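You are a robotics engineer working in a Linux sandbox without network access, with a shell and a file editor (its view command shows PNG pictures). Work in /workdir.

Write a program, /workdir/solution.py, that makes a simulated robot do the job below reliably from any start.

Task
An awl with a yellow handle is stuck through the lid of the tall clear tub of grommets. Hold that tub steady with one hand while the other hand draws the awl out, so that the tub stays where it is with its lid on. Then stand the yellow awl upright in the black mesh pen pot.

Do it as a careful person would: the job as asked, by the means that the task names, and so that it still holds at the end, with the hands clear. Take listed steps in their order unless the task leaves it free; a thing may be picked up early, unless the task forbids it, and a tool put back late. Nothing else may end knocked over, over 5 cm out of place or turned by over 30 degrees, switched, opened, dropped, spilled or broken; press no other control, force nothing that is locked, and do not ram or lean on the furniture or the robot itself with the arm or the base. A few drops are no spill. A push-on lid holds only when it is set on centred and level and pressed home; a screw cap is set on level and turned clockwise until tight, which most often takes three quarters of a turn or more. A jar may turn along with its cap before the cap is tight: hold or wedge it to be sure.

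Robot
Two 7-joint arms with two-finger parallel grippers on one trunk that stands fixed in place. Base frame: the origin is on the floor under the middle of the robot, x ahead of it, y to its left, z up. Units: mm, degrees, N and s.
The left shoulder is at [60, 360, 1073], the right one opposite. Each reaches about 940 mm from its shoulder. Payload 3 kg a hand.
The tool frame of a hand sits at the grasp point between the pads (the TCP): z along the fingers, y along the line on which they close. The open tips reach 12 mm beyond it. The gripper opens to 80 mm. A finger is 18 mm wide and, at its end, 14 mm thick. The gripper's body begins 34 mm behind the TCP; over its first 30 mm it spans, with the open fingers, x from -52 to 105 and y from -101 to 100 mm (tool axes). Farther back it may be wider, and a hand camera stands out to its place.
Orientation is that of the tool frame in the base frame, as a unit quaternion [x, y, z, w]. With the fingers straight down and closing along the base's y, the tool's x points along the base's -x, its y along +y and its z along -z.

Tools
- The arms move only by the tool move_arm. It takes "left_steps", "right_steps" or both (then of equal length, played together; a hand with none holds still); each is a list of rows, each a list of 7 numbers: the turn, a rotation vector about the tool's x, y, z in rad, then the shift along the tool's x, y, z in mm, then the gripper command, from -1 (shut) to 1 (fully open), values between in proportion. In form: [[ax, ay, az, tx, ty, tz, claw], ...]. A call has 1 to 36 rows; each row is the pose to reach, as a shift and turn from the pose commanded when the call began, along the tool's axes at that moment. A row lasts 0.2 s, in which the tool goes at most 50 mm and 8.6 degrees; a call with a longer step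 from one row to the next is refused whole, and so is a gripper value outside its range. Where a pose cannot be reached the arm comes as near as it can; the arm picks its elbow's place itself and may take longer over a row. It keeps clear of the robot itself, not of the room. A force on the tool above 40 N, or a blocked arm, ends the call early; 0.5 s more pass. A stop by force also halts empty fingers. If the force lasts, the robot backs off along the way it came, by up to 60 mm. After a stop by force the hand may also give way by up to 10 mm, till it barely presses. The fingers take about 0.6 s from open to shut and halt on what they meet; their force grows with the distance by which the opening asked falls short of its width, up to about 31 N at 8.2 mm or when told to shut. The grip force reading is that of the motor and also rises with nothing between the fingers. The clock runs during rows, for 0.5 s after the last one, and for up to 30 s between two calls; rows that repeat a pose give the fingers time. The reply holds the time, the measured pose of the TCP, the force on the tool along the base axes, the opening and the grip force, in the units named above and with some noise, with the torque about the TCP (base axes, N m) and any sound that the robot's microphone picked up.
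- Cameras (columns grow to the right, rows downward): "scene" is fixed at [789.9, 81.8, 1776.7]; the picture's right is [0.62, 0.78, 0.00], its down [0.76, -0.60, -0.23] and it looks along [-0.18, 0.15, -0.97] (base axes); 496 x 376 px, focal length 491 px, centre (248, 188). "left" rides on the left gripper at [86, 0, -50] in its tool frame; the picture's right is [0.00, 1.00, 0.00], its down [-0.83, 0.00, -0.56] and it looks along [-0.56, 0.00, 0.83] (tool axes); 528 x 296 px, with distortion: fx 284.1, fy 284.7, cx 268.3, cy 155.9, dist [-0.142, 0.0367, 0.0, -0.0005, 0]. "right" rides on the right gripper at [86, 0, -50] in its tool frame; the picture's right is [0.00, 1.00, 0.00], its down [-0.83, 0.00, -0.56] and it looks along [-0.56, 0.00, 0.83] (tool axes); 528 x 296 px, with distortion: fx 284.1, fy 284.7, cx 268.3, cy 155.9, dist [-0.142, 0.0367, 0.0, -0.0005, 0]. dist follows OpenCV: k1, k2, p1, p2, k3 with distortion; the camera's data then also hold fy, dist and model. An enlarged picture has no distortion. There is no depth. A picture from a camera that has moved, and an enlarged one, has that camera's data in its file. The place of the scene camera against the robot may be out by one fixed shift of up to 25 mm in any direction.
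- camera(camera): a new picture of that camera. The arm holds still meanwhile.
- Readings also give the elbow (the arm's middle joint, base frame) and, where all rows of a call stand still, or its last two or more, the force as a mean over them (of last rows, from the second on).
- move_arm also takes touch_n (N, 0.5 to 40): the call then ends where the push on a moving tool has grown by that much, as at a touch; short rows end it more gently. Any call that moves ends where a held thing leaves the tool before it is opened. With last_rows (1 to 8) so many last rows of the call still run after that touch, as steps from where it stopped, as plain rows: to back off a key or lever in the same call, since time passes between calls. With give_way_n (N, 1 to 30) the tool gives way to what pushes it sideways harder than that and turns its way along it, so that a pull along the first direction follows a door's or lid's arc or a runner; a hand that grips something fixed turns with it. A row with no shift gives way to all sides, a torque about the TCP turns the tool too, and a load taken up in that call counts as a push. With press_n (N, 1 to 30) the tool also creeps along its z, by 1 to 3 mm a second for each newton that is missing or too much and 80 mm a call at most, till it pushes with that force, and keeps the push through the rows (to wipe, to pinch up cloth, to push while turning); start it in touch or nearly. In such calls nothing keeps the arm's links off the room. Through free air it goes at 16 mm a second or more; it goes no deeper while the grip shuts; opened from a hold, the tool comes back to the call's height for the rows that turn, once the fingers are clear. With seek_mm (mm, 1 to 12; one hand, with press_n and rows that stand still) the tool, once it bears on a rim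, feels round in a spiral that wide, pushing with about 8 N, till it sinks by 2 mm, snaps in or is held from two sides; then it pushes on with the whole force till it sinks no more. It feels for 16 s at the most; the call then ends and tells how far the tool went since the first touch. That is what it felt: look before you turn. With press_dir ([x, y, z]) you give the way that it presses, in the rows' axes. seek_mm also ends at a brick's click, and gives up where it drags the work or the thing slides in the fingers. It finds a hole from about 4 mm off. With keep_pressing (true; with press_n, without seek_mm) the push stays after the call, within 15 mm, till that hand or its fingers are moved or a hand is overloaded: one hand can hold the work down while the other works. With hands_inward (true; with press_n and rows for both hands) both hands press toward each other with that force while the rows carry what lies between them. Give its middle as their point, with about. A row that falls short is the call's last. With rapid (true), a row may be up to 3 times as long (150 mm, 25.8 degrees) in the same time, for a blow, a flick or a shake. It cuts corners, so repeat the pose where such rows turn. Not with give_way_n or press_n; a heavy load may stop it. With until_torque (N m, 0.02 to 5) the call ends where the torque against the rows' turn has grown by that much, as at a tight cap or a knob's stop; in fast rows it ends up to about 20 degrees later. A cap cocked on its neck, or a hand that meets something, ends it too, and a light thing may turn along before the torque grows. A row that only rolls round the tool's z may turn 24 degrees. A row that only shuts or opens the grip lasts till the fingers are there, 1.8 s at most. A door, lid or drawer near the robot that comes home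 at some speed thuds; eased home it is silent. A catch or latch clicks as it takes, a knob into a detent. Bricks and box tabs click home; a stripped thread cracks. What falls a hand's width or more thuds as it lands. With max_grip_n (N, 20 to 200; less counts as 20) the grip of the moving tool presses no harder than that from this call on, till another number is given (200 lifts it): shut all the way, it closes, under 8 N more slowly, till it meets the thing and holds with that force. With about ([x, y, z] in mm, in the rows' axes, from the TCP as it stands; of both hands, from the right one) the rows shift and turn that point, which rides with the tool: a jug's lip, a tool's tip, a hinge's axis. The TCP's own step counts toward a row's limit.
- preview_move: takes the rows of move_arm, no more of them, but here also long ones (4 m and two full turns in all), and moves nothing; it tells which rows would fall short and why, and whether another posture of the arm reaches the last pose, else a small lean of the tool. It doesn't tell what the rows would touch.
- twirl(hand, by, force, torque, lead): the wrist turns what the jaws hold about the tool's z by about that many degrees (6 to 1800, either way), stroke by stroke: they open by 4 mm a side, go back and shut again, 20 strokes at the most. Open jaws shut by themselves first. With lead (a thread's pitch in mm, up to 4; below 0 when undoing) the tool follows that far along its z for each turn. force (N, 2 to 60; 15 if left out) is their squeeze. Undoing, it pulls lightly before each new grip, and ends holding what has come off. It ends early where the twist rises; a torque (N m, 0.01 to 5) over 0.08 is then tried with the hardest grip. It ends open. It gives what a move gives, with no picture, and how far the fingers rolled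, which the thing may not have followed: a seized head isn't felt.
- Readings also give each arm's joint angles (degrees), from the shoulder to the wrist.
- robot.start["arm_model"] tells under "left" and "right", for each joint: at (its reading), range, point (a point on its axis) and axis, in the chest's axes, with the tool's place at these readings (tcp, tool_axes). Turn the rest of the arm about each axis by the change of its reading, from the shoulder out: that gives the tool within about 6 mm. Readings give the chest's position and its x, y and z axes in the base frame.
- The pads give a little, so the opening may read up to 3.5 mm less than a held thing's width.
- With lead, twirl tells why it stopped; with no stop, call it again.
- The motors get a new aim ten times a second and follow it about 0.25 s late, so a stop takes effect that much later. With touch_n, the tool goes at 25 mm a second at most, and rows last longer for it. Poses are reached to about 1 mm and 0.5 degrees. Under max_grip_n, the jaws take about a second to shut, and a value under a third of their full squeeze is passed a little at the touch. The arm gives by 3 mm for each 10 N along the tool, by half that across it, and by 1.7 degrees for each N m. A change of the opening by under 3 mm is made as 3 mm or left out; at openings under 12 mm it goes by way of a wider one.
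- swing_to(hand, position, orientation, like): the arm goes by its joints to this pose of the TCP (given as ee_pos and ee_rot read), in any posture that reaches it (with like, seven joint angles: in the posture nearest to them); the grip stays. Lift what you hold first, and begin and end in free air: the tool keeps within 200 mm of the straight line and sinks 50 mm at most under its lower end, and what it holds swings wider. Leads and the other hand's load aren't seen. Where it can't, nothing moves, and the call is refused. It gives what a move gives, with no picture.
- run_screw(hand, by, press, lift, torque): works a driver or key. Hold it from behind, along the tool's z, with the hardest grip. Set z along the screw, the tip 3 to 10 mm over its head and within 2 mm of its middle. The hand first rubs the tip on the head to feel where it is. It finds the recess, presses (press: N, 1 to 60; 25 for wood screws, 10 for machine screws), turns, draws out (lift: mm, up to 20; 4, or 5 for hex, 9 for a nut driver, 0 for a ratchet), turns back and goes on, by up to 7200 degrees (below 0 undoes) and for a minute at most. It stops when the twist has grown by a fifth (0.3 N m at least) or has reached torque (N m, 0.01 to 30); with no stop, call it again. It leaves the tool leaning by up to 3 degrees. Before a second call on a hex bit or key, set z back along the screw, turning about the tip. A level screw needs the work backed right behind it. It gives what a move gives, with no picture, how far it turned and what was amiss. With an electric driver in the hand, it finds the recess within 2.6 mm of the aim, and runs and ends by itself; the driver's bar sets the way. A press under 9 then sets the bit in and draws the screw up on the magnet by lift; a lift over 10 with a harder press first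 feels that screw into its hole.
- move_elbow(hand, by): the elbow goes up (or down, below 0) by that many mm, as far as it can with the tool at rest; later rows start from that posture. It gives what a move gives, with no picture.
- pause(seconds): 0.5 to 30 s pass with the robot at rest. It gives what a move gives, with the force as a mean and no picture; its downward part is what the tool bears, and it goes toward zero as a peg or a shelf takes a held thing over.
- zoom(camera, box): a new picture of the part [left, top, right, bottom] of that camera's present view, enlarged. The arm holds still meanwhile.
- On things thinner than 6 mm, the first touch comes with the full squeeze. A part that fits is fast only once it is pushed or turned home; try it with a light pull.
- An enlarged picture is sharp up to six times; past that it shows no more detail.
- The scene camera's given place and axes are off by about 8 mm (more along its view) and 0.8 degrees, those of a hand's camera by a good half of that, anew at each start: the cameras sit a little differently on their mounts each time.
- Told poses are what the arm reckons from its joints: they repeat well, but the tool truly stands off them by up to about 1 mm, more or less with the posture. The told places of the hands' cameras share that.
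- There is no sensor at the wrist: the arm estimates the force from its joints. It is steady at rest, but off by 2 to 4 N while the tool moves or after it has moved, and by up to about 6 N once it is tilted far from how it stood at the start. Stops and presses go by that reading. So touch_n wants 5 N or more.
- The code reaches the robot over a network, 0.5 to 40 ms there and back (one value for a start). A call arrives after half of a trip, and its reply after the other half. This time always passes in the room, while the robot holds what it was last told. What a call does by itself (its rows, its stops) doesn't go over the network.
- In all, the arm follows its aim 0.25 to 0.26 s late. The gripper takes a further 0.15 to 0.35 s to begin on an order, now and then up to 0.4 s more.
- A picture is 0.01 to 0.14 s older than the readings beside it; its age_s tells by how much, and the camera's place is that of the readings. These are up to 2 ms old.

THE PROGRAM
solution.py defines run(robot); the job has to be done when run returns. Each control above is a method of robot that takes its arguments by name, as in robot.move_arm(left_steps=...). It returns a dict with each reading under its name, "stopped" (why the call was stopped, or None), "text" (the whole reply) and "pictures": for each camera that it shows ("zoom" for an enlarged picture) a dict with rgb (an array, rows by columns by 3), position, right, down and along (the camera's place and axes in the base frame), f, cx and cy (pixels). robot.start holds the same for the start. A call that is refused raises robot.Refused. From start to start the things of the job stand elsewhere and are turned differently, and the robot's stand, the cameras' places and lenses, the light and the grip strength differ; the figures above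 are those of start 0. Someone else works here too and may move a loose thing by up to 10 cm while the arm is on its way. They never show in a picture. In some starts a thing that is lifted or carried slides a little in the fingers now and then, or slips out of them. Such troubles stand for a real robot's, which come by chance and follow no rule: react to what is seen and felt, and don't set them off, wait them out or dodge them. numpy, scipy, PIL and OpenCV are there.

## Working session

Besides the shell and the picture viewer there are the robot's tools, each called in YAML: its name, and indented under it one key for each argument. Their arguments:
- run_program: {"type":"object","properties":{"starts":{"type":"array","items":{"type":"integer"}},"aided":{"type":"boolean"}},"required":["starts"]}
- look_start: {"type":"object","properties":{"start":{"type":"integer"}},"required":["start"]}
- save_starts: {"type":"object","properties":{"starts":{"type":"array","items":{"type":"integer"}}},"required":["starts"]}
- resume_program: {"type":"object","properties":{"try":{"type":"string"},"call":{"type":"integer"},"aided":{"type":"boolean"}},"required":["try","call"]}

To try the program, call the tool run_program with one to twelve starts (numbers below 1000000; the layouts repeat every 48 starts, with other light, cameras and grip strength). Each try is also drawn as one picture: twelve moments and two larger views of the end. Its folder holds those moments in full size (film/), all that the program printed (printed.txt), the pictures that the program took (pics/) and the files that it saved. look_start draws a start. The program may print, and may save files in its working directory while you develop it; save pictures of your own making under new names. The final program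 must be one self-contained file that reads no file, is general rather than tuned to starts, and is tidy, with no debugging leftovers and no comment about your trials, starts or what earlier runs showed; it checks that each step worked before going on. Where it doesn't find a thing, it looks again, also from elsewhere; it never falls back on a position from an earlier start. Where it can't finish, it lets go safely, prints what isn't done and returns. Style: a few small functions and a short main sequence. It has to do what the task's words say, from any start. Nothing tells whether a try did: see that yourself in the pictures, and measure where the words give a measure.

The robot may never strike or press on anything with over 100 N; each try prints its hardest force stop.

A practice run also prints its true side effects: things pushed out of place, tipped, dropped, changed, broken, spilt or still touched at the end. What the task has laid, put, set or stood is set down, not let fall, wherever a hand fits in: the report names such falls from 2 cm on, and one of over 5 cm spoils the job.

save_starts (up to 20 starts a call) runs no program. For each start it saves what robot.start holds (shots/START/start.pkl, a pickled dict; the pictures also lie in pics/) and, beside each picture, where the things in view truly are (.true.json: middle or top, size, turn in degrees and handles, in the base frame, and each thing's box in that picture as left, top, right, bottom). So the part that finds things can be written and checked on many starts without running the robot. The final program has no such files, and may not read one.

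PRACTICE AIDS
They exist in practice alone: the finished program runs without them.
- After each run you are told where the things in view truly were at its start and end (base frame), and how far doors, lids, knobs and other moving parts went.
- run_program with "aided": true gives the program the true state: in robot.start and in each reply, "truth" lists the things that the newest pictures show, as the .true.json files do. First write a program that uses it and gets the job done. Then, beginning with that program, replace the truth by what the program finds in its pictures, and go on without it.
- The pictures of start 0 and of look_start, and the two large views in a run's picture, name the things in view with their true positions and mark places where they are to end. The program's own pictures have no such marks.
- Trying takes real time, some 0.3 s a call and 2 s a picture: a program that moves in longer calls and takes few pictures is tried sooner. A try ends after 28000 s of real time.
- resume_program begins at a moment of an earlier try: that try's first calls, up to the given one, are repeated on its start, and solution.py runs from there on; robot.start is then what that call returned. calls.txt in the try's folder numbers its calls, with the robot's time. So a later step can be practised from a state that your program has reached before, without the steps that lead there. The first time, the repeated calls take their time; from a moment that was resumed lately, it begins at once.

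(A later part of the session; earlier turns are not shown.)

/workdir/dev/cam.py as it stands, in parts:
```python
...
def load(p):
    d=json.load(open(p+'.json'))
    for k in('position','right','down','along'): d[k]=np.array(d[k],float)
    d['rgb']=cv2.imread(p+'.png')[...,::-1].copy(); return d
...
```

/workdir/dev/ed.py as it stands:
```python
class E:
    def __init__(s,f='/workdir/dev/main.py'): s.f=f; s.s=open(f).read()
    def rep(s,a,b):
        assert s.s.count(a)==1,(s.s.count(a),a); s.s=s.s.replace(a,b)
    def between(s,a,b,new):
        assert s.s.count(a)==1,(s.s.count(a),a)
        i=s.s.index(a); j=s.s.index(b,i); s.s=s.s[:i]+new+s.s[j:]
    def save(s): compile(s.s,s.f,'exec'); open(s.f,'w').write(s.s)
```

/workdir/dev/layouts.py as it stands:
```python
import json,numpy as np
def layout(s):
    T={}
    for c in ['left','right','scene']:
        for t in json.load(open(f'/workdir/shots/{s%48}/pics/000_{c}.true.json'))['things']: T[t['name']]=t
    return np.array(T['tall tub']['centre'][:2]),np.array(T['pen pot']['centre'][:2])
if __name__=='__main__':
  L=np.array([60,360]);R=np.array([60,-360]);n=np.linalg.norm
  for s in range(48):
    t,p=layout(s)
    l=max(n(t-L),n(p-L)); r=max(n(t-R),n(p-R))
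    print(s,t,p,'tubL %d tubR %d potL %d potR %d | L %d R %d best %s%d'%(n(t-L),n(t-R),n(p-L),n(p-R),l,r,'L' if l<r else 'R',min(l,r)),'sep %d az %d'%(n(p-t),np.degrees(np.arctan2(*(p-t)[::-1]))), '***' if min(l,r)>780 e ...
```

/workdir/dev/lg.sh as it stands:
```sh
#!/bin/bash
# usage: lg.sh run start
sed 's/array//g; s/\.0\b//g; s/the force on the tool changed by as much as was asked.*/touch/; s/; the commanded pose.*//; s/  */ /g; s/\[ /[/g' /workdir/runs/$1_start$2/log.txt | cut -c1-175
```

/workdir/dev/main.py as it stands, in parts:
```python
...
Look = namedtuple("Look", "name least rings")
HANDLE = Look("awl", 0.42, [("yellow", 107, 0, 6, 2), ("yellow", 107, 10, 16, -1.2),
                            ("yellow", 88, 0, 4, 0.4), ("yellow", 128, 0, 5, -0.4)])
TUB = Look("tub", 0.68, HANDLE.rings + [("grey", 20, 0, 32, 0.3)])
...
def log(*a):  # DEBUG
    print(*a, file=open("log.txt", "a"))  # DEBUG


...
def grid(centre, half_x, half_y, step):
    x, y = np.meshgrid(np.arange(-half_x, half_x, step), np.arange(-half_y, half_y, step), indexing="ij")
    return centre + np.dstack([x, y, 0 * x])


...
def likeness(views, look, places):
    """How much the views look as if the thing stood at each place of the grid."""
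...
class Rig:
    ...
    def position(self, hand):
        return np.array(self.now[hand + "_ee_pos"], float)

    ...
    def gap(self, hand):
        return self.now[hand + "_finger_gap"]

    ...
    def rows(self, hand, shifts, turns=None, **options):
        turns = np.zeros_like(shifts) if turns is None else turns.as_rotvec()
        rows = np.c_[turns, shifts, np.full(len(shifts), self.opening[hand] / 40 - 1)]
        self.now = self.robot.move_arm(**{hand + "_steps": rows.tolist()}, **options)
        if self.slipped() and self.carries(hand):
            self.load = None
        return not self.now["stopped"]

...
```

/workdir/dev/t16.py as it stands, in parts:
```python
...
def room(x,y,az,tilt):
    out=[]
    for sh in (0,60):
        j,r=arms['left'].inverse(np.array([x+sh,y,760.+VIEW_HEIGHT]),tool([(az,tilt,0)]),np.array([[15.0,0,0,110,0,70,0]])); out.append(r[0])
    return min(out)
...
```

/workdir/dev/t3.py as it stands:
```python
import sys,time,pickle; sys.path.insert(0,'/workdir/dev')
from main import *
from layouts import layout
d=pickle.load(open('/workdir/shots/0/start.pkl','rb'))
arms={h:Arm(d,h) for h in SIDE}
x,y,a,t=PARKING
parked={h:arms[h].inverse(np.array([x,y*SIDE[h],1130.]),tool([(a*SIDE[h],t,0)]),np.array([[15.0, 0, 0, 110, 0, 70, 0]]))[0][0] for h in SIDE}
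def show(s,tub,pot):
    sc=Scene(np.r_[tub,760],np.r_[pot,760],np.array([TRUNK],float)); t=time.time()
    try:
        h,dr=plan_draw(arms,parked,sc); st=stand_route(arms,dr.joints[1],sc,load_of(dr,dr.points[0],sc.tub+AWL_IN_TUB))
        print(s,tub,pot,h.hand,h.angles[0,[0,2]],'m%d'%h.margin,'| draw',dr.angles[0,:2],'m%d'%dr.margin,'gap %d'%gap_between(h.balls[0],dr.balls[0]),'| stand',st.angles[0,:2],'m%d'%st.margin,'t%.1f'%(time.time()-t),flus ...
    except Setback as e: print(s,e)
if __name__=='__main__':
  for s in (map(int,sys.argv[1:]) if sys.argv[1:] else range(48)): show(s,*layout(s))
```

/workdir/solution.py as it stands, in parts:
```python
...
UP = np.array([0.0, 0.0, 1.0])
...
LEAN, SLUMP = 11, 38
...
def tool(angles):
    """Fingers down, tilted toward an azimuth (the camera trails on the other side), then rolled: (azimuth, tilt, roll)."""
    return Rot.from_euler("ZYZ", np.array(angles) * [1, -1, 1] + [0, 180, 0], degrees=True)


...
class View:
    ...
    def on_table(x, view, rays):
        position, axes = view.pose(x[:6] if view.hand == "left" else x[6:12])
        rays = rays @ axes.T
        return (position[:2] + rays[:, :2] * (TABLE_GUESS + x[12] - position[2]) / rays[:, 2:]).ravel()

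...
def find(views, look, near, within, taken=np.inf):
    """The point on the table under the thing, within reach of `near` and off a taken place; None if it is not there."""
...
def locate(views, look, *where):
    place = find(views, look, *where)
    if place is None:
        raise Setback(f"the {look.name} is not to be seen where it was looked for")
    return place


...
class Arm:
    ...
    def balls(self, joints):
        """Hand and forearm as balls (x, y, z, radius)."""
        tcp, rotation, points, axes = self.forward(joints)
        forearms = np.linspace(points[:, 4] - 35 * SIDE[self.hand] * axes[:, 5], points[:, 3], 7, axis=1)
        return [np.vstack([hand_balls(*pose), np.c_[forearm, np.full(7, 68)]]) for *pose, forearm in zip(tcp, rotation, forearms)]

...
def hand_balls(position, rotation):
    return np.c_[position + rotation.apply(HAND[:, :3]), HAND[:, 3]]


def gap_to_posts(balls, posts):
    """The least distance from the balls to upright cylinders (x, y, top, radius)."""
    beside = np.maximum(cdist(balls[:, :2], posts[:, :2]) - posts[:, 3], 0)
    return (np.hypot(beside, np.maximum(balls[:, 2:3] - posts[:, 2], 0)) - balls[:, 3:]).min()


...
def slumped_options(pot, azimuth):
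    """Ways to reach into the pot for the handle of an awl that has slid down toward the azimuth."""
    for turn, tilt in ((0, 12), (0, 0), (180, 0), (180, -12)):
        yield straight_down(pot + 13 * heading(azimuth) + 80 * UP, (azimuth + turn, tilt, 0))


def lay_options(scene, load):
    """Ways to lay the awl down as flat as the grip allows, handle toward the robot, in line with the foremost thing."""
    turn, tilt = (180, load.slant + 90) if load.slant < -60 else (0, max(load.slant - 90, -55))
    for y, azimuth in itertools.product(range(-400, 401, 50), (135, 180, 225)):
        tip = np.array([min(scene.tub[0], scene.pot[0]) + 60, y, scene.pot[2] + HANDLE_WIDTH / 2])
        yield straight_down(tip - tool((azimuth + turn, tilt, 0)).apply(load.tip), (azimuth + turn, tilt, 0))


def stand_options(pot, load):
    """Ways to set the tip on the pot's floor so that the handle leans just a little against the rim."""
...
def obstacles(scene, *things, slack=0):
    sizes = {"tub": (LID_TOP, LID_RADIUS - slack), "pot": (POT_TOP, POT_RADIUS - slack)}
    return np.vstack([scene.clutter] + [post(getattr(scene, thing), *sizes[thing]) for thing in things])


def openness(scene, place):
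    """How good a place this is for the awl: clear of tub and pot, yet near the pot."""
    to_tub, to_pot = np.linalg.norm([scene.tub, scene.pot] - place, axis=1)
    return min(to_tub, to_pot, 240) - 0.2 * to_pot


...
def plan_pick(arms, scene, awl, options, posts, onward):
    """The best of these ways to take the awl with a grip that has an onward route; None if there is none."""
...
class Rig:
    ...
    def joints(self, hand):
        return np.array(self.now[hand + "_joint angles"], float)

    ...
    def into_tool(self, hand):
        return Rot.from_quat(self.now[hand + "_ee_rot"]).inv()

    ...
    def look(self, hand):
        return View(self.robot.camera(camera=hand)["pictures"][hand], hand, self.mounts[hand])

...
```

run_program:
  starts: [200,212,213,214,215,216,217,218,219,220,221,222]

```text
start 200: the program ran to its end; ended at 176 s after 72 calls; force stops 0; side effects: none; picture: runs/045_start200/film.png
truly, at the start (base frame, mm): tall tub middle [700.0, -110.0, 812.0], turned -90.0 degrees; grommet awl middle [699.0, -110.0, 819.0], turned -70.0 degrees; pen pot middle [629.0, 297.0, 809.0], turned 1.0 degrees; tall tub lid middle [700.0, -110.0, 863.0], turned -90.0 degrees
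truly, at the end (base frame, mm): tall tub middle [701.0, -111.0, 812.0], turned -88.0 degrees; grommet awl middle [630.0, 274.0, 819.0], turned -23.0 degrees; pen pot middle [629.0, 297.0, 809.0], turned 1.0 degrees
Done: the awl stands in the pen pot.

start 212: the program ran to its end; ended at 177 s after 74 calls; force stops 0; side effects: none; picture: runs/045_start212/film.png
truly, at the start (base frame, mm): tall tub middle [650.0, -204.0, 812.0], turned -90.0 degrees; grommet awl middle [649.0, -204.0, 819.0], turned -70.0 degrees; pen pot middle [499.0, -46.0, 809.0], turned -54.0 degrees; tall tub lid middle [650.0, -204.0, 863.0], turned -90.0 degrees
truly, at the end (base frame, mm): tall tub middle [647.0, -207.0, 812.0], turned -96.0 degrees; grommet awl middle [498.0, -26.0, 818.0], turned -44.0 degrees; pen pot middle [499.0, -46.0, 809.0], turned -54.0 degrees
truly, parts that move: tool case lid turns from 0 (shut) to 105 (open) degrees: -0 at the start, -0 to -0 on the way, -0 at the end
Done: the awl stands in the pen pot.

start 213: the program ran to its end; ended at 437 s after 205 calls; force stops 0; side effects: none; picture: runs/045_start213/film.png
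truly, at the start (base frame, mm): tall tub middle [650.0, -261.0, 812.0], turned -90.0 degrees; grommet awl middle [648.0, -261.0, 819.0], turned -70.0 degrees; pen pot middle [539.0, -96.0, 809.0], turned -135.0 degrees; tall tub lid middle [650.0, -261.0, 863.0], turned -90.0 degrees
truly, at the end (base frame, mm): tall tub middle [651.0, -265.0, 812.0], turned -91.0 degrees; grommet awl middle [521.0, -108.0, 819.0], turned -115.0 degrees; pen pot middle [539.0, -96.0, 809.0], turned -136.0 degrees
truly, parts that move: tool case lid turns from 0 (shut) to 105 (open) degrees: -0 at the start, -0 to -0 on the way, -0 at the end
Looking again, because the awl is not in the fingers.
Looking again, because the awl is not in the fingers.
Looking again, because the awl is not in the fingers.
Done: the awl stands in the pen pot.

start 214: the program ran to its end; ended at 170 s after 71 calls; force stops 0; side effects: none; picture: runs/045_start214/film.png
truly, at the start (base frame, mm): tall tub middle [650.0, -8.0, 812.0], turned -90.0 degrees; grommet awl middle [649.0, -8.0, 819.0], turned -70.0 degrees; pen pot middle [741.0, 163.0, 809.0], turned -158.0 degrees; tall tub lid middle [650.0, -8.0, 863.0], turned -90.0 degrees
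truly, at the end (base frame, mm): tall tub middle [651.0, -8.0, 812.0], turned -92.0 degrees; grommet awl middle [751.0, 146.0, 818.0], turned -14.0 degrees; pen pot middle [741.0, 163.0, 809.0], turned -158.0 degrees
Done: the awl stands in the pen pot.

start 215: the program ran to its end; ended at 174 s after 73 calls; force stops 0; side effects: none; picture: runs/045_start215/film.png
truly, at the start (base frame, mm): tall tub middle [650.0, -279.0, 812.0], turned -90.0 degrees; grommet awl middle [649.0, -279.0, 819.0], turned -70.0 degrees; pen pot middle [504.0, -93.0, 809.0], turned 155.0 degrees; tall tub lid middle [650.0, -279.0, 863.0], turned -90.0 degrees
truly, at the end (base frame, mm): tall tub middle [650.0, -281.0, 812.0], turned -93.0 degrees; grommet awl middle [504.0, -73.0, 818.0], turned -44.0 degrees; pen pot middle [504.0, -93.0, 809.0], turned 155.0 degrees
Done: the awl stands in the pen pot.

start 216: the program ran to its end; ended at 171 s after 72 calls; force stops 0; side effects: none; picture: runs/045_start216/film.png
truly, at the start (base frame, mm): tall tub middle [600.0, -92.0, 812.0], turned -90.0 degrees; grommet awl middle [599.0, -92.0, 819.0], turned -70.0 degrees; pen pot middle [479.0, 222.0, 809.0], turned 124.0 degrees; tall tub lid middle [600.0, -92.0, 863.0], turned -90.0 degrees
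truly, at the end (base frame, mm): tall tub middle [600.0, -94.0, 812.0], turned -92.0 degrees; grommet awl middle [490.0, 201.0, 819.0], turned -74.0 degrees; pen pot middle [479.0, 222.0, 809.0], turned 124.0 degrees
truly, parts that move: tool case lid turns from 0 (shut) to 105 (open) degrees: -0 at the start, -0 to -0 on the way, -0 at the end
Done: the awl stands in the pen pot.

start 217: the program ran to its end; ended at 173 s after 72 calls; force stops 0; side effects: none; picture: runs/045_start217/film.png
truly, at the start (base frame, mm): tall tub middle [561.0, -100.0, 812.0], turned -90.0 degrees; grommet awl middle [560.0, -100.0, 819.0], turned -70.0 degrees; pen pot middle [573.0, 92.0, 809.0], turned 150.0 degrees; tall tub lid middle [561.0, -100.0, 863.0], turned -90.0 degrees
truly, at the end (base frame, mm): tall tub middle [561.0, -96.0, 812.0], turned -89.0 degrees; grommet awl middle [561.0, 74.0, 818.0], turned -67.0 degrees; pen pot middle [573.0, 92.0, 809.0], turned 150.0 degrees
Done: the awl stands in the pen pot.

start 218: the program ran to its end; ended at 173 s after 73 calls; force stops 0; side effects: none; picture: runs/045_start218/film.png
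truly, at the start (base frame, mm): tall tub middle [650.0, -76.0, 812.0], turned -90.0 degrees; grommet awl middle [649.0, -76.0, 819.0], turned -70.0 degrees; pen pot middle [659.0, 405.0, 809.0], turned -43.0 degrees; tall tub lid middle [650.0, -76.0, 863.0], turned -90.0 degrees
truly, at the end (base frame, mm): tall tub middle [651.0, -75.0, 812.0], turned -92.0 degrees; grommet awl middle [665.0, 384.0, 818.0], turned -44.0 degrees; pen pot middle [659.0, 405.0, 809.0], turned -43.0 degrees
truly, parts that move: tool case lid turns from 0 (shut) to 105 (open) degrees: -0 at the start, -0 to -0 on the way, -0 at the end
Done: the awl stands in the pen pot.

start 219: the program ran to its end; ended at 213 s after 90 calls; force stops 0; side effects: none; picture: runs/045_start219/film.png
truly, at the start (base frame, mm): tall tub middle [609.0, -150.0, 812.0], turned -90.0 degrees; grommet awl middle [608.0, -150.0, 819.0], turned -70.0 degrees; pen pot middle [796.0, 135.0, 809.0], turned 98.0 degrees; tall tub lid middle [609.0, -150.0, 863.0], turned -90.0 degrees
truly, at the end (base frame, mm): tall tub middle [611.0, -148.0, 812.0], turned -94.0 degrees; grommet awl middle [806.0, 158.0, 818.0], turned 176.0 degrees; pen pot middle [798.0, 138.0, 809.0], turned 94.0 degrees
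Looking again, because the awl is not in the fingers.
Done: the awl stands in the pen pot.

start 220: the program ran to its end; ended at 181 s after 75 calls; force stops 0; side effects: none; picture: runs/045_start220/film.png
truly, at the start (base frame, mm): tall tub middle [650.0, 22.0, 812.0], turned -90.0 degrees; grommet awl middle [649.0, 22.0, 819.0], turned -70.0 degrees; pen pot middle [508.0, 255.0, 809.0], turned -98.0 degrees; tall tub lid middle [650.0, 22.0, 863.0], turned -90.0 degrees
truly, at the end (base frame, mm): tall tub middle [653.0, 25.0, 812.0], turned -95.0 degrees; grommet awl middle [507.0, 235.0, 818.0], turned -59.0 degrees; pen pot middle [508.0, 255.0, 809.0], turned -98.0 degrees
truly, parts that move: tool case lid turns from 0 (shut) to 105 (open) degrees: -0 at the start, -0 to -0 on the way, -0 at the end
Done: the awl stands in the pen pot.

start 221: the program ran to its end; ended at 178 s after 73 calls; force stops 0; side effects: none; picture: runs/045_start221/film.png
truly, at the start (base frame, mm): tall tub middle [700.0, -43.0, 812.0], turned -90.0 degrees; grommet awl middle [699.0, -43.0, 819.0], turned -70.0 degrees; pen pot middle [563.0, 98.0, 809.0], turned 5.0 degrees; tall tub lid middle [700.0, -43.0, 863.0], turned -90.0 degrees
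truly, at the end (base frame, mm): tall tub middle [702.0, -41.0, 812.0], turned -94.0 degrees; grommet awl middle [561.0, 79.0, 818.0], turned -117.0 degrees; pen pot middle [563.0, 98.0, 809.0], turned 5.0 degrees
Done: the awl stands in the pen pot.

start 222: the program ran to its end; ended at 176 s after 73 calls; force stops 0; side effects: none; picture: runs/045_start222/film.png
truly, at the start (base frame, mm): tall tub middle [650.0, -55.0, 812.0], turned -90.0 degrees; grommet awl middle [649.0, -55.0, 819.0], turned -70.0 degrees; pen pot middle [588.0, 412.0, 809.0], turned -88.0 degrees; tall tub lid middle [650.0, -55.0, 863.0], turned -90.0 degrees
truly, at the end (base frame, mm): tall tub middle [651.0, -54.0, 812.0], turned -91.0 degrees; grommet awl middle [589.0, 392.0, 818.0], turned -58.0 degrees; pen pot middle [588.0, 412.0, 809.0], turned -88.0 degrees
Done: the awl stands in the pen pot.
```

```bash
cd /workdir; dev/lg.sh 045 213 | grep -v "^carry\|find pen pot" | sed -n 9,70p | cut -c1-130; echo; dev/lg.sh 045 219 | grep -v "^carry\|find pen pot" | sed -n 9,70p | cut -c1-130; for s in 200 $(seq 212 222); do dev/lg.sh 045 $s | grep "^find awl\|^take\|^down" | awk '{printf "%s; ", $0}' | sed 's/find awl 12 //g' | cut -c1-230; echo; done
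```

```text
slide right [0. 0. 8.9] [0.4, -2.1, 2.1] 28 stopped in row 18 (right hand): touch
take [1.3 -2.9 -1.2] 0 [-0. -0. 113.8]
holder [0. -0.2 0.1] [0.1, -1.8, 16.7] 45.9 7
slide left [-2.5 -0.1 -11.1] [-2.2, -2.9, -4.5] 49.8 None
stand [90. -11. 0.] 54
SETBACK 140.5 the awl is not in the fingers stopped in row 8 (right hand): the held thing left the tool
in pot True 232 0.1 0.08
find tub 20 [643.5 -273.5 760.9] 0.29
fallen [543.47296355 -2.69615506 766.38338928] 100 0.4 0.26 middle [534. 52. 766.]
move right [539. 25. 776.] [100. -55. 0.] 59 1 [0. 0. 0.]
slide right [0.6 0.8 13.4] [0.8, -1.2, 2.5] 28 stopped in row 14 (right hand): touch
take [0.6 1. 3.8] -145 [-58.4 0. -59.3]
lay [541. 158. 780.] [315. -55. 0.] 71
SETBACK 224 the awl is not in the fingers stopped in row 8 (right hand): the held thing left the tool
in pot True 232 0.09 0.09
find tub 20 [643.5 -269.5 760.9] 0.27
fallen [520.50786813 101.45632291 766.38338928] 68 0.43 0.26 middle [541. 153. 766.]
pick left [523. 107. 776.] [-112. -30. 0.] 29 0 [0. 0. 0.]
slide left [0.5 -0.8 8.3] [1.9, 0.8, 1.5] 27.7 stopped in row 17 (left hand): touch
take [0.5 -0.8 -1.7] 60 [87.3 -0. 60. ]
stand [225. 49. 0.] 25
SETBACK 310.4 the awl is not in the fingers stopped in row 3 (left hand): the held thing left the tool
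in pot True 232 0.11 0.09
find tub 20 [641.5 -251.5 760.9] 0.27
fallen [691.23978493 157.68677049 766.38338928] 38 0.51 0.34 middle [735. 192. 766.]
pick left [696. 161. 776.] [-142. -45. 0.] 81 0 [0. 0. 0.]
slide left [0.6 0.1 8.3] [3, 1, 2.6] 28 stopped in row 17 (left hand): touch
take [0.7 0.2 -1.7] 45 [67.9 -0. 79.6]
stand [210. 34. 0.] 39
slide left [0.1 -0.1 6.1] [-1.6, 0, -0.3] 9.8 stopped in row 15 (left hand): touch
down [0.1 -0.1 -1.9]
in pot True 212 0.7 0.1

slide left [0.2 0. 9. ] [0.5, 0.7, 1.5] 28.4 stopped in row 18 (left hand): touch
take [2.9 -2.7 -0.7] 0 [-0. -0. 114.3]
holder [-0.1 -0.1 0. ] [-0.4, 0, 15.5] 45 5.3
slide right [-0.8 0.5 -4.9] [-1.4, 1.9, 0.4] 49.7 None
stand [255. -11. 0.] 44
SETBACK 140.7 the awl is not in the fingers stopped in row 5 (left hand): the held thing left the tool
in pot False 92 0.2 0.46
slumped left [798. 147. 840.] [272. 0. 0.] 44
slide left [0.7 -0.3 2.6] [-1.2, -0.4, 4.4] 18.7 None
take [1.1 -0.3 1.3] -38 [-49.3 -0. 76.3]
stand [255. -27. 0.] 51
slide left [-0.2 -0.7 19. ] [0.1, -1.1, 1.2] 9.4 stopped in row 6 (left hand): touch
down [-0.2 -0.7 11. ]
in pot True 68 0.61 0.07
[697. -110. 761.7] 0.71; [697.5 -110. 761.7] 0.7; [697. -110.5 761.7] 0.7; [699.5 -109.5 761.7] 0.72; take [0.6 -0.4 -0.2] 15 [29.9 0. 110.9]; down [0.1 -0.3 -1. ]; 

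[647. -204. 761.2] 0.77; [647. -204. 761.2] 0.79; [647. -204.5 761.2] 0.79; [649.5 -206.5 761.2] 0.85; take [2.5 -2.6 -1.3] 0 [0.8 -0. 113.7]; down [0.5 0.8 -1.4]; 

[648. -260.5 760.9] 0.88; [648.5 -259.5 760.9] 0.94; [648. -261. 760.9] 0.84; [650.5 -262. 760.9] 0.88; take [1.3 -2.9 -1.2] 0 [-0. -0. 113.8]; take [0.6 1. 3.8] -145 [-58.4 0. -59.3]; take [0.5 -0.8 -1.7] 60 [87.3 -0. 60. ]; take

[646.5 -6.5 759.8] 0.89; [646.5 -7. 759.8] 0.92; [646.5 -7. 759.8] 0.99; [651. -10.5 759.8] 0.99; take [4. -4.3 0.3] 0 [0.8 -0. 115.3]; down [0.2 -0.4 -1.8]; 

[648. -276.5 759.9] 0.92; [648. -276.5 759.9] 0.98; [648. -277. 759.9] 0.9; [651. -276.5 759.9] 0.92; take [2.7 0.2 -0.4] 0 [1.000e-01 0.000e+00 1.146e+02]; down [0.1 0.1 -1.9]; 

[596.5 -90.5 759.5] 0.91; [596. -90. 759.5] 0.96; [596.5 -90.5 759.5] 0.92; [599. -89. 759.5] 0.96; take [2.2 1.3 0.4] 0 [-0.7 -0. 115.4]; down [-0.2 -0. -0.1]; 

[559.5 -98. 760.4] 0.84; [559.5 -98. 760.4] 0.84; [560. -98. 760.4] 0.86; [563. -98.5 760.4] 0.92; take [1.9 0.9 -0.9] 0 [-0.3 0. 114.1]; down [0.4 -0.7 -1.4]; 

[646.5 -74. 758.7] 0.91; [646. -74. 758.7] 0.91; [646. -74.5 758.7] 0.93; [648. -77. 758.7] 0.94; take [1.1 -1.8 0.5] 0 [-0.2 -0. 115.5]; down [0.6 0.1 0.7]; 

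[608.5 -149. 759.7] 0.88; [608. -149.5 759.7] 0.88; [608. -150. 759.7] 0.9; [611. -151.5 759.7] 0.9; take [2.9 -2.7 -0.7] 0 [-0. -0. 114.3]; take [1.1 -0.3 1.3] -38 [-49.3 -0. 76.3]; down [-0.2 -0.7 11. ]; 

[647. 20.5 760.9] 0.91; [647.5 20.5 760.9] 0.92; [647.5 20.5 760.9] 0.92; [652.5 17. 760.9] 0.92; take [4.2 -4. -1.3] 0 [0. -0. 113.7]; down [0.3 -0.5 -2.2]; 

[699.5 -42.5 760.3] 0.97; [699.5 -43. 760.3] 0.98; [699.5 -42.5 760.3] 0.99; [702.5 -45. 760.3] 0.99; take [3.3 -4.6 -1. ] 0 [0.4 0. 114. ]; down [-0.3 0.4 -1.6]; 

[647.5 -55.5 760.7] 1.07; [648. -55.5 760.7] 1.07; [647.5 -55.5 760.7] 1.06; [649. -59. 760.7] 1.06; take [-0.9 -3.8 -1.5] 0 [-0.2 0. 113.5]; down [0.8 -0. -0.3]; 
```

```bash
cd /workdir; for f in $(grep -l "^slumped" runs/04[1-9]*/log.txt); do r=${f#runs/}; echo -n "${r%/*}: "; dev/lg.sh ${r%%_*} $(echo $r | sed 's/.*start//; s/\/.*//') | grep -A12 "^slumped" | grep "^slumped\|^take\|^down\|^stand\|trace down" | sed 's/^slumped \(.\)[a-z]* \[[^]]*\]/S\1/; s/trace down t [0-9.]* gap \([0-9.]*\) F \[[^]]*\]/gap \1/; s/(\[[0-9]*, [-0-9]*, 812.*//' | tr '\n' ';' | cut -c1-330; echo; done
```

```text
042_start139: Sr [128. 12. 0.] 32;take [-0.6 -0.1 0.5] 50 [64.5 -0. 63.5];stand [135. 39. 0.] 34;

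042_start56: Sl [208. -12. 0.] 53;take [0.1 0.3 -0. ] -50 [-64.4 0. 63. ];stand [225. -39. 0.] 47;down [-0.1 -0.9 7.9];Sl [396. -12. 0.] 71;take [-0.7 -0.4 -0.1] -50 [-64.9 -0. 62.8];stand [45. -39. 0.] 88;down [0.4 0.7 11. ];

043_start103: Sl [420. 0. 0.] 32;take [-0.2 0.5 1.4] -38 [-49.4 -0. 76.4];stand [60. -27. 0.] 34;down [1.1 0.3 9.3];

043_start106: Sr [432. 0. 0.] 25;Sr [432. 0. 0.] 25;Sr [436. 0. 0.] 25;take [0.5 2.2 2.6] -38 [-47.4 -0. 77.6];stand [90. -27. 0.] 49;

043_start109: Sl [316. 0. 0.] 39;take [-0.3 0.1 0.8] -38 [-50. 0. 75.8];stand [255. -27. 0.] 41;down [0.2 -0.6 11.9];gap 9.9 (([-13.4, 0.1, 31.3]), [834, 248, 832], 11) [;

043_start123: Sl [308. 0. 0.] 15;take [-0.4 0.3 0.4] 38 [49.1 0. 75.4];stand [285. 27. 0.] 66;down [0.1 -0. 12.4];gap 10.1 (([12. , 0.4, 32.3]), [805, 109, 832], 12) [;

043_start96: Sl [324. 0. 0.] 58;take [-0.1 -0.2 1.1] -38 [-49.6 0. 76.1];stand [285. -27. 0.] 33;down [-0.4 0.1 9.6];

044_start201: Sr [340. -12. 0.] 85;take [-0.4 -1.1 0.3] -50 [-64.2 0. 63.3];Sr [332. -12. 0.] 85;take [0.6 0.7 1.2] -50 [-64.2 -0. 64.2];stand [330. -39. 0.] 88;Sr [288. -12. 0.] 67;take [-1. -0.6 1.4] -50 [-64.2 0. 64.4];stand [285. -39. 0.] 70;down [0.6 0.7 10.7];

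045_start219: Sl [272. 0. 0.] 44;take [1.1 -0.3 1.3] -38 [-49.3 -0. 76.3];stand [255. -27. 0.] 51;down [-0.2 -0.7 11. ];
```

```bash
cd /tmp; cat > /tmp/e34.py <<'EOF'
import sys; sys.path.insert(0,'/workdir/dev')
from ed import E
e=E()
e.rep('''    for rig.opening[hand] in np.arange(50, 33, -3.2):
''','''    for opening in np.arange(50, 33, -3.2):
        rig.opening[hand] = opening
''')
e.rep('''        done = self.rows(hand, np.linspace(0 * shift, shift, count + 1)[1:], **options)
        if not done or np.linalg.norm(self.position(hand) - target) > 2: log("slide", hand, (self.position(hand) - target).round(1), self.now[hand + "_contact_force"], self.gap(hand), self.now["stopped"])  # DEBUG
        return done
''','''        if True:  # DEBUG
            done = self.rows(hand, np.linspace(0 * shift, shift, count + 1)[1:], **options)  # DEBUG
            if not done or np.linalg.norm(self.position(hand) - target) > 2: log("slide", hand, (self.position(hand) - target).round(1), self.now[hand + "_contact_force"], self.gap(hand), self.now["stopped"])  # DEBUG
            return done  # DEBUG
        return self.rows(hand, np.linspace(0 * shift, shift, count + 1)[1:], **options)
''')
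e.save()
EOF
python e34.py; cat > /workdir/dev/final.py <<'EOF'
import re
s=''.join(l for l in open('/workdir/dev/main.py') if '# DEBUG' not in l)
s=re.sub(r'\n{4,}','\n\n\n',s)
compile(s,'s','exec'); open('/workdir/solution.py','w').write(s)
EOF
python /workdir/dev/final.py; cd /workdir; wc -l solution.py; awk 'length>125{print FILENAME":"FNR": "length": "$0}' solution.py
```

```text
800 solution.py
solution.py:36: 132: VIEWPOINTS = [(620, 280, -65, -5), (650, 300, 0, 0), (460, 250, 0, 0), (470, 230, 0, -25), (600, 220, 35, -30), (580, 410, 90, -20)]
solution.py:76: 126:             "yellow": np.clip((green - blue) / (green + blue + 20), 0, 1) * np.clip((red - green) / (0.15 * green + 1), 0, 1),
solution.py:96: 126:         return cv2.remap(np.float32(self.colours[colour]), np.float32(u), np.float32(v), cv2.INTER_LINEAR, borderValue=np.nan)
solution.py:125: 129:         return np.concatenate([on_table(x, *a) - on_table(x, *b) for a, b in matches] + [x / (([3] * 3 + [0.3] * 3) * 2 + [20])])
solution.py:139: 128:             ring = np.clip((outer - radius) / step + 0.5, 0, 1) * (np.clip((radius - inner) / step + 0.5, 0, 1) if inner else 1)
solution.py:141: 129:             share, value = (cv2.filter2D(m, -1, ring / ring.sum()) for m in (np.float32(np.isfinite(plan)), np.nan_to_num(plan)))
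solution.py:178: 129:     for azimuth, (lean, off_centre, start) in itertools.product(range(0, 360, 4), ((LEAN, 30, 3), (20, 33, 3), (SLUMP, 36, 17))):
solution.py:256: 130:         return [np.vstack([hand_balls(*pose), np.c_[forearm, np.full(7, 68)]]) for *pose, forearm in zip(tcp, rotation, forearms)]
solution.py:277: 139:             margin = min(2 * room[i], 90 - abs(joints[0, 2]), gap_to_posts(np.vstack(balls), posts), (balls[0][-7:, 2] - 68 - table).min())
solution.py:377: 130:     """A roomy way to the pot that keeps over the table, with the hand fairly upright and no wide turn from these joint angles."""
solution.py:380: 130:         return min(route.margin, 20) - 0.3 * abs(route.angles[0, 1]) - 0.05 * abs(route.joints[2] - joints).max() - 0.1 * overhang
solution.py:382: 134:     return max(arms[load.hand].routes(stand_options(scene.pot, load), obstacles(scene, "tub"), scene.pot[2]), key=merit, default=None)
solution.py:388: 130:     return sorted(routes, key=lambda r: 0.05 * abs(r.joints[2] - joints).max() - min(r.margin, 20) - openness(scene, r.points[0]))
solution.py:402: 128:     """How the awl, given by its two ends, sits in the hand: its slant to the fingers, its tip in tool axes, its width there."""
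solution.py:447: 127:     return max(pairs, key=lambda p: min(np.linalg.norm(p[0].points - p[1].points), 200) + 3 * min(p[0].margin, p[1].margin, 30)
solution.py:501: 135:         self.now = self.robot.swing_to(hand=hand, position=list(position), orientation=list(tool(angles).as_quat()), like=list(joints))
solution.py:515: 134:             done = self.rows(hand, self.into_tool(hand).apply(points[part] - self.position(hand)), self.into_tool(hand) * turns[part])
solution.py:680: 130:     route = plan_pick(rig.arms, rig.scene, awl, slumped_options(rig.scene.pot, azimuth), obstacles(rig.scene, "tub"), stand_route)
```

```bash
cd /tmp; cat > /workdir/dev/t37.py <<'EOF'
import sys; sys.path.insert(0,'/workdir/dev')
from t34 import *
from scipy.ndimage import maximum_filter
OLD=Look("awl", 0.5, [("yellow", height, 0, 4, 0.625) for height in (117, 105, 92, 80)] + [("yellow", 110, 12, 20, -1.5)])
np.set_printoptions(suppress=True,linewidth=150)
for name,L in (('old',OLD),('handle',HANDLE),('tub',TUB)):
    T=[];F=[];Er=[]
    for s,k,v,t in I:
        P=grid(t,160,160,1); d=np.linalg.norm(P-t,axis=2); S=likeness([v],L,P); T.append((S*(d<12)).max()); Er.append(d.ravel()[(S*(d<12)).argmax()])
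        M=maximum_filter(S,21); ok=(d>40)&(d<110)&(S!=0); F.append(M[ok][::37])
    F=np.concatenate(F); print(name,'true',np.percentile(T,[0,1,3,10,50]).round(2),'false',np.percentile(F,[50,90,99,99.9,100]).round(2),'err',np.percentile(Er,[50,95,100]).round(1),[(th,round((F>th).mean(),4)) for th in (.42,.5,.55,.6)])
EOF
python /workdir/dev/t37.py
```

```text
old true [0.56 0.58 0.61 0.7  0.87] false [0.19 0.31 0.44 0.51 0.59] err [2.2 4.5 9.9] [(0.42, np.float64(0.0145)), (0.5, np.float64(0.0018)), (0.55, np.float64(0.0002)), (0.6, np.float64(0.0))]
handle true [0.54 0.6  0.63 0.74 0.9 ] false [0.2  0.31 0.39 0.43 0.46] err [2.2 4.1 5.1] [(0.42, np.float64(0.0016)), (0.5, np.float64(0.0)), (0.55, np.float64(0.0)), (0.6, np.float64(0.0))]
tub true [0.7  0.75 0.78 0.88 1.05] false [0.23 0.34 0.41 0.45 0.49] err [2.2 4.1 5.1] [(0.42, np.float64(0.0077)), (0.5, np.float64(0.0)), (0.55, np.float64(0.0)), (0.6, np.float64(0.0))]
```

```bash
cd /tmp; cat > /tmp/e35.py <<'EOF'
import sys; sys.path.insert(0,'/workdir/dev')
from ed import E
e=E()
e.between('HANDLE = Look(','POT = Look(','''TUB = Look("tub with the awl", 0.6, [("yellow", 107, 0, 6, 2), ("yellow", 107, 10, 16, -1.2), ("yellow", 88, 0, 4, 0.4),
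                                     ("yellow", 128, 0, 5, -0.4), ("grey", 20, 0, 32, 0.3)])
''')
e.rep('locate([rig.look(hand)], HANDLE, ','locate([rig.look(hand)], TUB, ')
e.rep('(470, 230, 0, -25), (600,','(470, 230, 0, -25),\n              (600,')
e.rep('''        self.colours = {
            "yellow": np.clip((green - blue) / (green + blue + 20), 0, 1) * np.clip((red - green) / (0.15 * green + 1), 0, 1),
''','''        self.colours = {
            "yellow": (np.clip((green - blue) / (green + blue + 20), 0, 1)
                       * np.clip((red - green) / (0.15 * green + 1), 0, 1)),
''')
e.rep('''        return cv2.remap(np.float32(self.colours[colour]), np.float32(u), np.float32(v), cv2.INTER_LINEAR, borderValue=np.nan)
''','''        return cv2.remap(np.float32(self.colours[colour]), *np.float32([u, v]), cv2.INTER_LINEAR, borderValue=np.nan)
''')
e.rep('''        return np.concatenate([on_table(x, *a) - on_table(x, *b) for a, b in matches] + [x / (([3] * 3 + [0.3] * 3) * 2 + [20])])
''','''        spread = ([3] * 3 + [0.3] * 3) * 2 + [20]
        return np.concatenate([on_table(x, *a) - on_table(x, *b) for a, b in matches] + [x / spread])
''')
e.between('def likeness(','def find(views','''def ring(inner, outer, step):
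    """A filter that takes the mean over a ring, or over a disc."""
    span = step * np.arange(-(outer // step) - 1, outer // step + 2)
    radius = np.hypot(span[:, None], span)
    mask = np.clip((outer - radius) / step + 0.5, 0, 1) * (np.clip((radius - inner) / step + 0.5, 0, 1) if inner else 1)
    return mask / mask.sum()


def likeness(views, look, places):
    """How much the views look as if the thing stood at each place of the grid."""
    step, total, count = places[1, 0, 0] - places[0, 0, 0], 0, 0
    for view in views:
        score, seen = 0, True
        for colour, height, inner, outer, weight in look.rings:
            plan, mask = view.plan(colour, places + height * UP), ring(inner, outer, step)
            share, value = (cv2.filter2D(m, -1, mask) for m in (np.float32(np.isfinite(plan)), np.nan_to_num(plan)))
            score, seen = score + weight * value / np.maximum(share, 0.1), seen & (share > 0.75)
        total, count = total + seen * score, count + seen
    return total / (count + 0.5)


''')
e.rep('''    fits = []
    for azimuth, (lean, off_centre, start) in itertools.product(range(0, 360, 4), ((LEAN, 30, 3), (20, 33, 3), (SLUMP, 36, 17))):
''','''    fits, postures = [], ((LEAN, 30, 3), (20, 33, 3), (SLUMP, 36, 17))
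    for azimuth, (lean, off_centre, start) in itertools.product(range(0, 360, 4), postures):
''')
e.rep('''        return [np.vstack([hand_balls(*pose), np.c_[forearm, np.full(7, 68)]]) for *pose, forearm in zip(tcp, rotation, forearms)]
''','''        return [np.vstack([hand_balls(*pose), np.c_[forearm, np.full(7, FOREARM_RADIUS)]])
                for *pose, forearm in zip(tcp, rotation, forearms)]
''')
e.rep('''            margin = min(2 * room[i], 90 - abs(joints[0, 2]), gap_to_posts(np.vstack(balls), posts), (balls[0][-7:, 2] - 68 - table).min())
''','''            over_table = balls[0][-7:, 2].min() - FOREARM_RADIUS - table
            margin = min(2 * room[i], 90 - abs(joints[0, 2]), gap_to_posts(np.vstack(balls), posts), over_table)
''')
e.rep('TRUNK = [0, 0, 2000, 170]\n','TRUNK, FOREARM_RADIUS = [0, 0, 2000, 170], 68\n')
e.between('def stand_route','def regrip_route','''def comfort(route, joints):
    """High for a roomy route that needs no wide turn from these joint angles."""
    return min(route.margin, 20) - 0.05 * abs(route.joints[2] - joints).max()


def stand_route(arms, joints, scene, load):
    """A way to the pot that keeps over the table, with the hand fairly upright."""
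    routes = arms[load.hand].routes(stand_options(scene.pot, load), obstacles(scene, "tub"), scene.pot[2])
    front = min(scene.tub[0], scene.pot[0])
    return max(routes, key=lambda r: comfort(r, joints) - 0.3 * abs(r.angles[0, 1]) - 0.1 * max(0, front - r.points[2, 0]),
               default=None)


def lay_routes(arms, joints, scene, load):
    """Ways to lay the awl down in the open, the best first."""
    routes = arms[load.hand].routes(lay_options(scene, load), obstacles(scene, "tub", "pot"), scene.pot[2])
    return sorted(routes, key=lambda r: -comfort(r, joints) - openness(scene, r.points[0]))


''')
e.rep('"""How the awl, given by its two ends, sits in the hand: its slant to the fingers, its tip in tool axes, its width there."""',
      '"""How the awl, given by its two ends, sits in the hand: its slant, its tip in tool axes and the width gripped."""')
e.rep('''    pairs = itertools.combinations(arm.routes(options, obstacles(scene), scene.pot[2]), 2)
    return max(pairs, key=lambda p: min(np.linalg.norm(p[0].points - p[1].points), 200) + 3 * min(p[0].margin, p[1].margin, 30)
               - 0.2 * abs(np.vstack([p[0].joints, p[1].joints])[:, 4:]).max(), default=())
''','''    return max(itertools.combinations(arm.routes(options, obstacles(scene), scene.pot[2]), 2), key=merit, default=())
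''')
e.rep('''    """Two roomy viewpoints on different sides of the pot."""
''','''    """Two roomy viewpoints on different sides of the pot."""
    def merit(pair):
        a, b = pair
        wrist_turn = abs(np.vstack([a.joints, b.joints])[:, 4:]).max()
        return min(np.linalg.norm(a.points - b.points), 200) + 3 * min(a.margin, b.margin, 30) - 0.2 * wrist_turn

''')
e.rep('''        self.now = self.robot.swing_to(hand=hand, position=list(position), orientation=list(tool(angles).as_quat()), like=list(joints))
''','''        orientation = list(tool(angles).as_quat())
        self.now = self.robot.swing_to(hand=hand, position=list(position), orientation=orientation, like=list(joints))
''')
e.rep('''            done = self.rows(hand, self.into_tool(hand).apply(points[part] - self.position(hand)), self.into_tool(hand) * turns[part])
''','''            into_tool = self.into_tool(hand)
            done = self.rows(hand, into_tool.apply(points[part] - self.position(hand)), into_tool * turns[part])
''')
e.rep('''    route = plan_pick(rig.arms, rig.scene, awl, slumped_options(rig.scene.pot, azimuth), obstacles(rig.scene, "tub"), stand_route)
''','''    options = slumped_options(rig.scene.pot, azimuth)
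    route = plan_pick(rig.arms, rig.scene, awl, options, obstacles(rig.scene, "tub"), stand_route)
''')
e.save()
EOF
python e35.py; python /workdir/dev/final.py; cd /workdir; wc -l solution.py; awk 'length>125{print FNR": "length": "$0}' solution.py; grep -n "DEBUG\|log(\|trace\|truth\|open(" solution.py | grep -v "np.log("; sed -n '/^# -* the job/,$p' solution.py; cd /tmp; python /workdir/dev/t3.py 0 43
```

```text
819 solution.py
# ---------------------------------------------------------------- the job


def survey(rig, shift):
    """Look over the table with both hands, from viewpoints shifted forward by so much."""
    views = []
    for (x, *rest), hand in itertools.product(VIEWPOINTS, SIDE):
        rig.visit(hand, x + shift, *rest)
        views.append(rig.look(hand))
    if rig.first_views is None:
        rig.mounts, rig.table = calibrate(views)
        views = rig.first_views = [View(view.picture, view.hand, rig.mounts[view.hand]) for view in views]
    return views


def make_out(views, middle, tub):
    pot, places = locate(views, POT._replace(least=0.25), middle, 620, tub), grid(middle, 400, 900, 15)
    places = places[likeness(views, CLUTTER, places) > CLUTTER.least]
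    places = places[(places[:, 0] > min(tub[0], pot[0])) & (cdist(places, [tub, pot]).min(1) > 130)]
    return Scene(tub, pot, np.vstack([TRUNK] + [post(place, 170, 20) for place in places]))


def tub_shift(rig, hand):
    return locate([rig.look(hand)], TUB, rig.scene.tub, 12) - rig.scene.tub


def hold_tub(rig, hold, draw):
    """Clasp the tub's edge and press it down, guided by the camera of the hand that waits above."""
    hand = hold.hand
    rig.jaws(hand, 50)
    rig.enter(draw)
    rig.enter(hold)
    way_back = rig.reach(hand, 50)
    for point, step in ((hold.points[2], 30), (hold.points[1], 8)):
        way_back.append(rig.position(hand))
        rig.go(hand, point + tub_shift(rig, draw.hand), step, touch_n=10 if step < 10 else 40)
    end = hold.points[0] + tub_shift(rig, draw.hand)
    way_back += [rig.position(hand), end + 12 * UP]
    rig.go(hand, end + 8 * UP, 5, touch_n=10)
    rig.touch(hand, end - 8 * UP, "the lid")
    for opening in np.arange(50, 33, -3.2):
        rig.opening[hand] = opening
        rig.rows(hand, np.zeros((7, 3)), keep_pressing=True, **rig.pressing(hand, 16))
        if rig.now[hand + "_gripper_force"] > 7.5:
            break
    if rig.now[hand + "_contact_force"][2] < 10 or abs(rig.position(hand) - end).max() > 6:
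        raise Setback("the tub is not held")


def come_down(rig, route, opening, shift=0, feel=True):
    """Come straight down to the route's end, where the fingertips feel for the surface beside the awl."""
    hand, (end, above) = route.hand, route.points[:2] + shift
    rig.jaws(hand, opening)
    rig.enter(route, 1)
    rig.reach(hand, opening).append(above)
    rig.go(hand, above)
    rig.go(hand, end + 20 * feel * UP, 8, touch_n=10)
    if feel:
        rig.touch(hand, end - 10 * UP, "the surface beside the awl")


def take_awl(rig, route, awl, shift=0):
    """Grip the awl, shift it along the table if need be, and lift it straight up."""
    hand = route.hand
    rig.jaws(hand, 0)
    rig.load = load_of(route, rig.position(hand), awl)
    rig.check_load()
    if np.any(shift):
        rig.go(hand, rig.position(hand) + shift + 2 * UP, 4)
    rig.go(hand, rig.position(hand) + LIFT * UP, 8)
    rig.reaches.pop()


def draw_awl(rig):
    hold, draw = plan_draw(rig.arms, {hand: rig.joints(hand) for hand in SIDE}, rig.scene)
    hold_tub(rig, hold, draw)
    shift = tub_shift(rig, draw.hand)
    come_down(rig, draw, 28, shift)
    rig.scene, rig.drawn = rig.scene._replace(tub=rig.scene.tub + shift), True
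    held_at = rig.position(hold.hand)
    take_awl(rig, draw, rig.scene.tub + AWL_IN_TUB)
    if np.linalg.norm(rig.position(hold.hand) - held_at) > 5:
        print("Not done as asked: the tub or its lid gave way while the awl was drawn.")
    rig.withdraw()


def pick_up_awl(rig, awl):
    """Take the awl up from the table; where it lies too badly for a good grip, move it into the open instead."""
    posts = obstacles(rig.scene, "tub", "pot", slack=3)
    for grips in GRIPS:
        onward = stand_route if grips is GRIPS[0] else regrip_route
        route = plan_pick(rig.arms, rig.scene, awl, pick_options(rig.scene, awl, grips), posts, onward)
        if route:
            break
    else:
        raise Setback("the awl lies where no hand gets at it")
    rig.enter(route, 2)
    come_down(rig, route, 28)
    take_awl(rig, route, awl, route.points[3] - route.points[0])
    if onward is regrip_route:
        lay_awl(rig)


def take_from_pot(rig, azimuth):
    """Take out the awl, which has slid down in the pot, so that it can be stood up anew."""
    awl = leaning(rig.scene.pot, azimuth, SLUMP, POT_RADIUS - 4)
    options = slumped_options(rig.scene.pot, azimuth)
    route = plan_pick(rig.arms, rig.scene, awl, options, obstacles(rig.scene, "tub"), stand_route)
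    if route is None:
        raise Setback("no hand gets at the awl that has slid down in the pot")
    rig.enter(route, 2)
    come_down(rig, route, 19, feel=False)
    take_awl(rig, route, awl)


def lay_awl(rig):
    """Lay the awl down in the open, where it can be taken up with a better grip."""
    hand = rig.load.hand
    state = rig.arms, rig.joints(hand), rig.scene, rig.load
    lay = regrip_route(*state) or next(iter(lay_routes(*state)), None)
    if lay is None:
        raise Setback("there is no room to lay the awl down")
    end, _, above = lay.points
    rig.carry(lay)
    rig.reach(hand, 28).append(above)
    rig.go(hand, end + 40 * UP, 15)
    rig.slide(hand, end - 10 * UP, 2.5, touch_n=7)
    rig.load = None
    rig.back_out()


def come_over_pot(rig):
    """Bring the awl over the pot, following the pot if it stands elsewhere by now; the route and its correction."""
    hand = rig.load.hand
    for _ in range(3):
        route, views = stand_route(rig.arms, rig.joints(hand), rig.scene, rig.load), []
        if route is None:
            raise Setback("this grip does not bring the awl into the pot")
        for index in (2, 1):
            rig.carry(route, index)
            views.append(rig.look(hand))
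        pot = locate(views, POT, rig.scene.pot, 130, rig.scene.tub)
        shift = locate(views, POT, pot, 12) - rig.scene.pot
        rig.scene = rig.scene._replace(pot=rig.scene.pot + shift)
        if np.linalg.norm(shift) < 10:
            return route, shift
    raise Setback("the pot does not stay in one place")


def stand_awl(rig):
    """Lower the awl until its tip bears on the pot's floor, and let it lean against the rim."""
    route, shift = come_over_pot(rig)
    hand, (end, entry) = route.hand, route.points[:2] + shift
    way_back = rig.reach(hand, 20)
    way_back.append(entry)
    rig.go(hand, entry)
    on_floor = rig.slide(hand, end + 15 * UP, 8, touch_n=8) and not rig.slide(hand, end - 8 * UP, 1.5, touch_n=5)
    rig.check_load()
    if not on_floor:
        raise Setback("the awl did not come down on the floor of the pot")
    rig.load = None
    rig.jaws(hand, 16)
    way_back.append(rig.position(hand) + 40 * UP)
    rig.back_out()


def look_into_pot(rig):
    """Look from two sides whether the awl is upright in the pot, and where it leans; None if it is not seen in there."""
    hand, views = "left" if rig.scene.pot[1] > 0 else "right", []
    for viewpoint in plan_looks(rig.arms[hand], rig.scene):
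        rig.enter(viewpoint)
        views.append(rig.look(hand))
    rig.withdraw()
    pot = find(views, POT, rig.scene.pot, 130, rig.scene.tub) if views else None
    if pot is None:
        return None
    rig.scene = rig.scene._replace(pot=locate(views, POT, pot, 12))
    return find_in_pot(views, rig.first_views, rig.scene.pot)


def fetch_awl(rig, shift):
    """Look over the table and take the awl from where it is."""
    views, middle = survey(rig, shift), np.array([600.0, 0, rig.table])
    tub = find(views, TUB, rig.scene.tub, 20) if rig.drawn else locate(views, TUB, middle, 620)
    rig.scene = make_out(views, middle, rig.scene.tub if tub is None else tub)
    rig.withdraw()
    if tub is None:
        pick_up_awl(rig, find_fallen(views, rig.first_views, middle))
    else:
        draw_awl(rig)


def put_away(rig):
    """Take both hands back and lay down an awl that is still in the fingers."""
    rig.withdraw()
    if rig.carrying():
        lay_awl(rig)
        rig.withdraw()


def work_round(rig, number):
    """Do what is still to be done; True once the awl is seen to stand in the pot."""
    if number:
        put_away(rig)
    in_pot = look_into_pot(rig) if rig.drawn else None
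    if in_pot is None:
        fetch_awl(rig, (0, 40, -40)[number % 3])
    elif in_pot[0]:
        return True
    else:
        take_from_pot(rig, in_pot[1])
    if rig.carrying():
        stand_awl(rig)
    return False


def run(robot):
    rig = Rig(robot)
    for number in range(ROUNDS):
        try:
            if work_round(rig, number):
                print("Done: the awl stands in the pen pot.")
                return
        except (Setback, robot.Refused) as setback:
            print(f"Looking again, because {setback}.")
    with contextlib.suppress(Setback, robot.Refused):
        put_away(rig)
    print("Not done: the awl is not seen to stand in the pen pot." if rig.drawn else "Not done: the awl is not drawn out.")
0 [650.  28.] [829. 380.] right [ 95. 135.] m79 | draw [270.   0.] m80 gap 9 | stand [330.  11.] m81 t8.3
43 [ 498. -150.] [384. 325.] left [-110. -135.] m70 | draw [45.  0.] m23 gap 7 | stand [120.  11.] m47 t6.3
```

```bash
cd /workdir; python - <<'EOF'
s=open('dev/final.py').read().replace("compile(","s=s.replace(' the job\\n\\n\\n',' the job\\n\\n')\ncompile(")
open('dev/final.py','w').write(s)
EOF
python dev/final.py; grep -n -A2 "^# ---" solution.py | head -20; md5sum solution.py
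```

```text
63:# ---------------------------------------------------------------- seeing
64-
65-class View:
--
210:# ---------------------------------------------------------------- planning
211-
212-def lattice(xs, ys, zs):
--
467:# ---------------------------------------------------------------- moving
468-
469-class Rig:
--
592:# ---------------------------------------------------------------- the job
593-
594-def survey(rig, shift):
ec3a756df8c2001bfcd0b16610d1f4c9  solution.py
```

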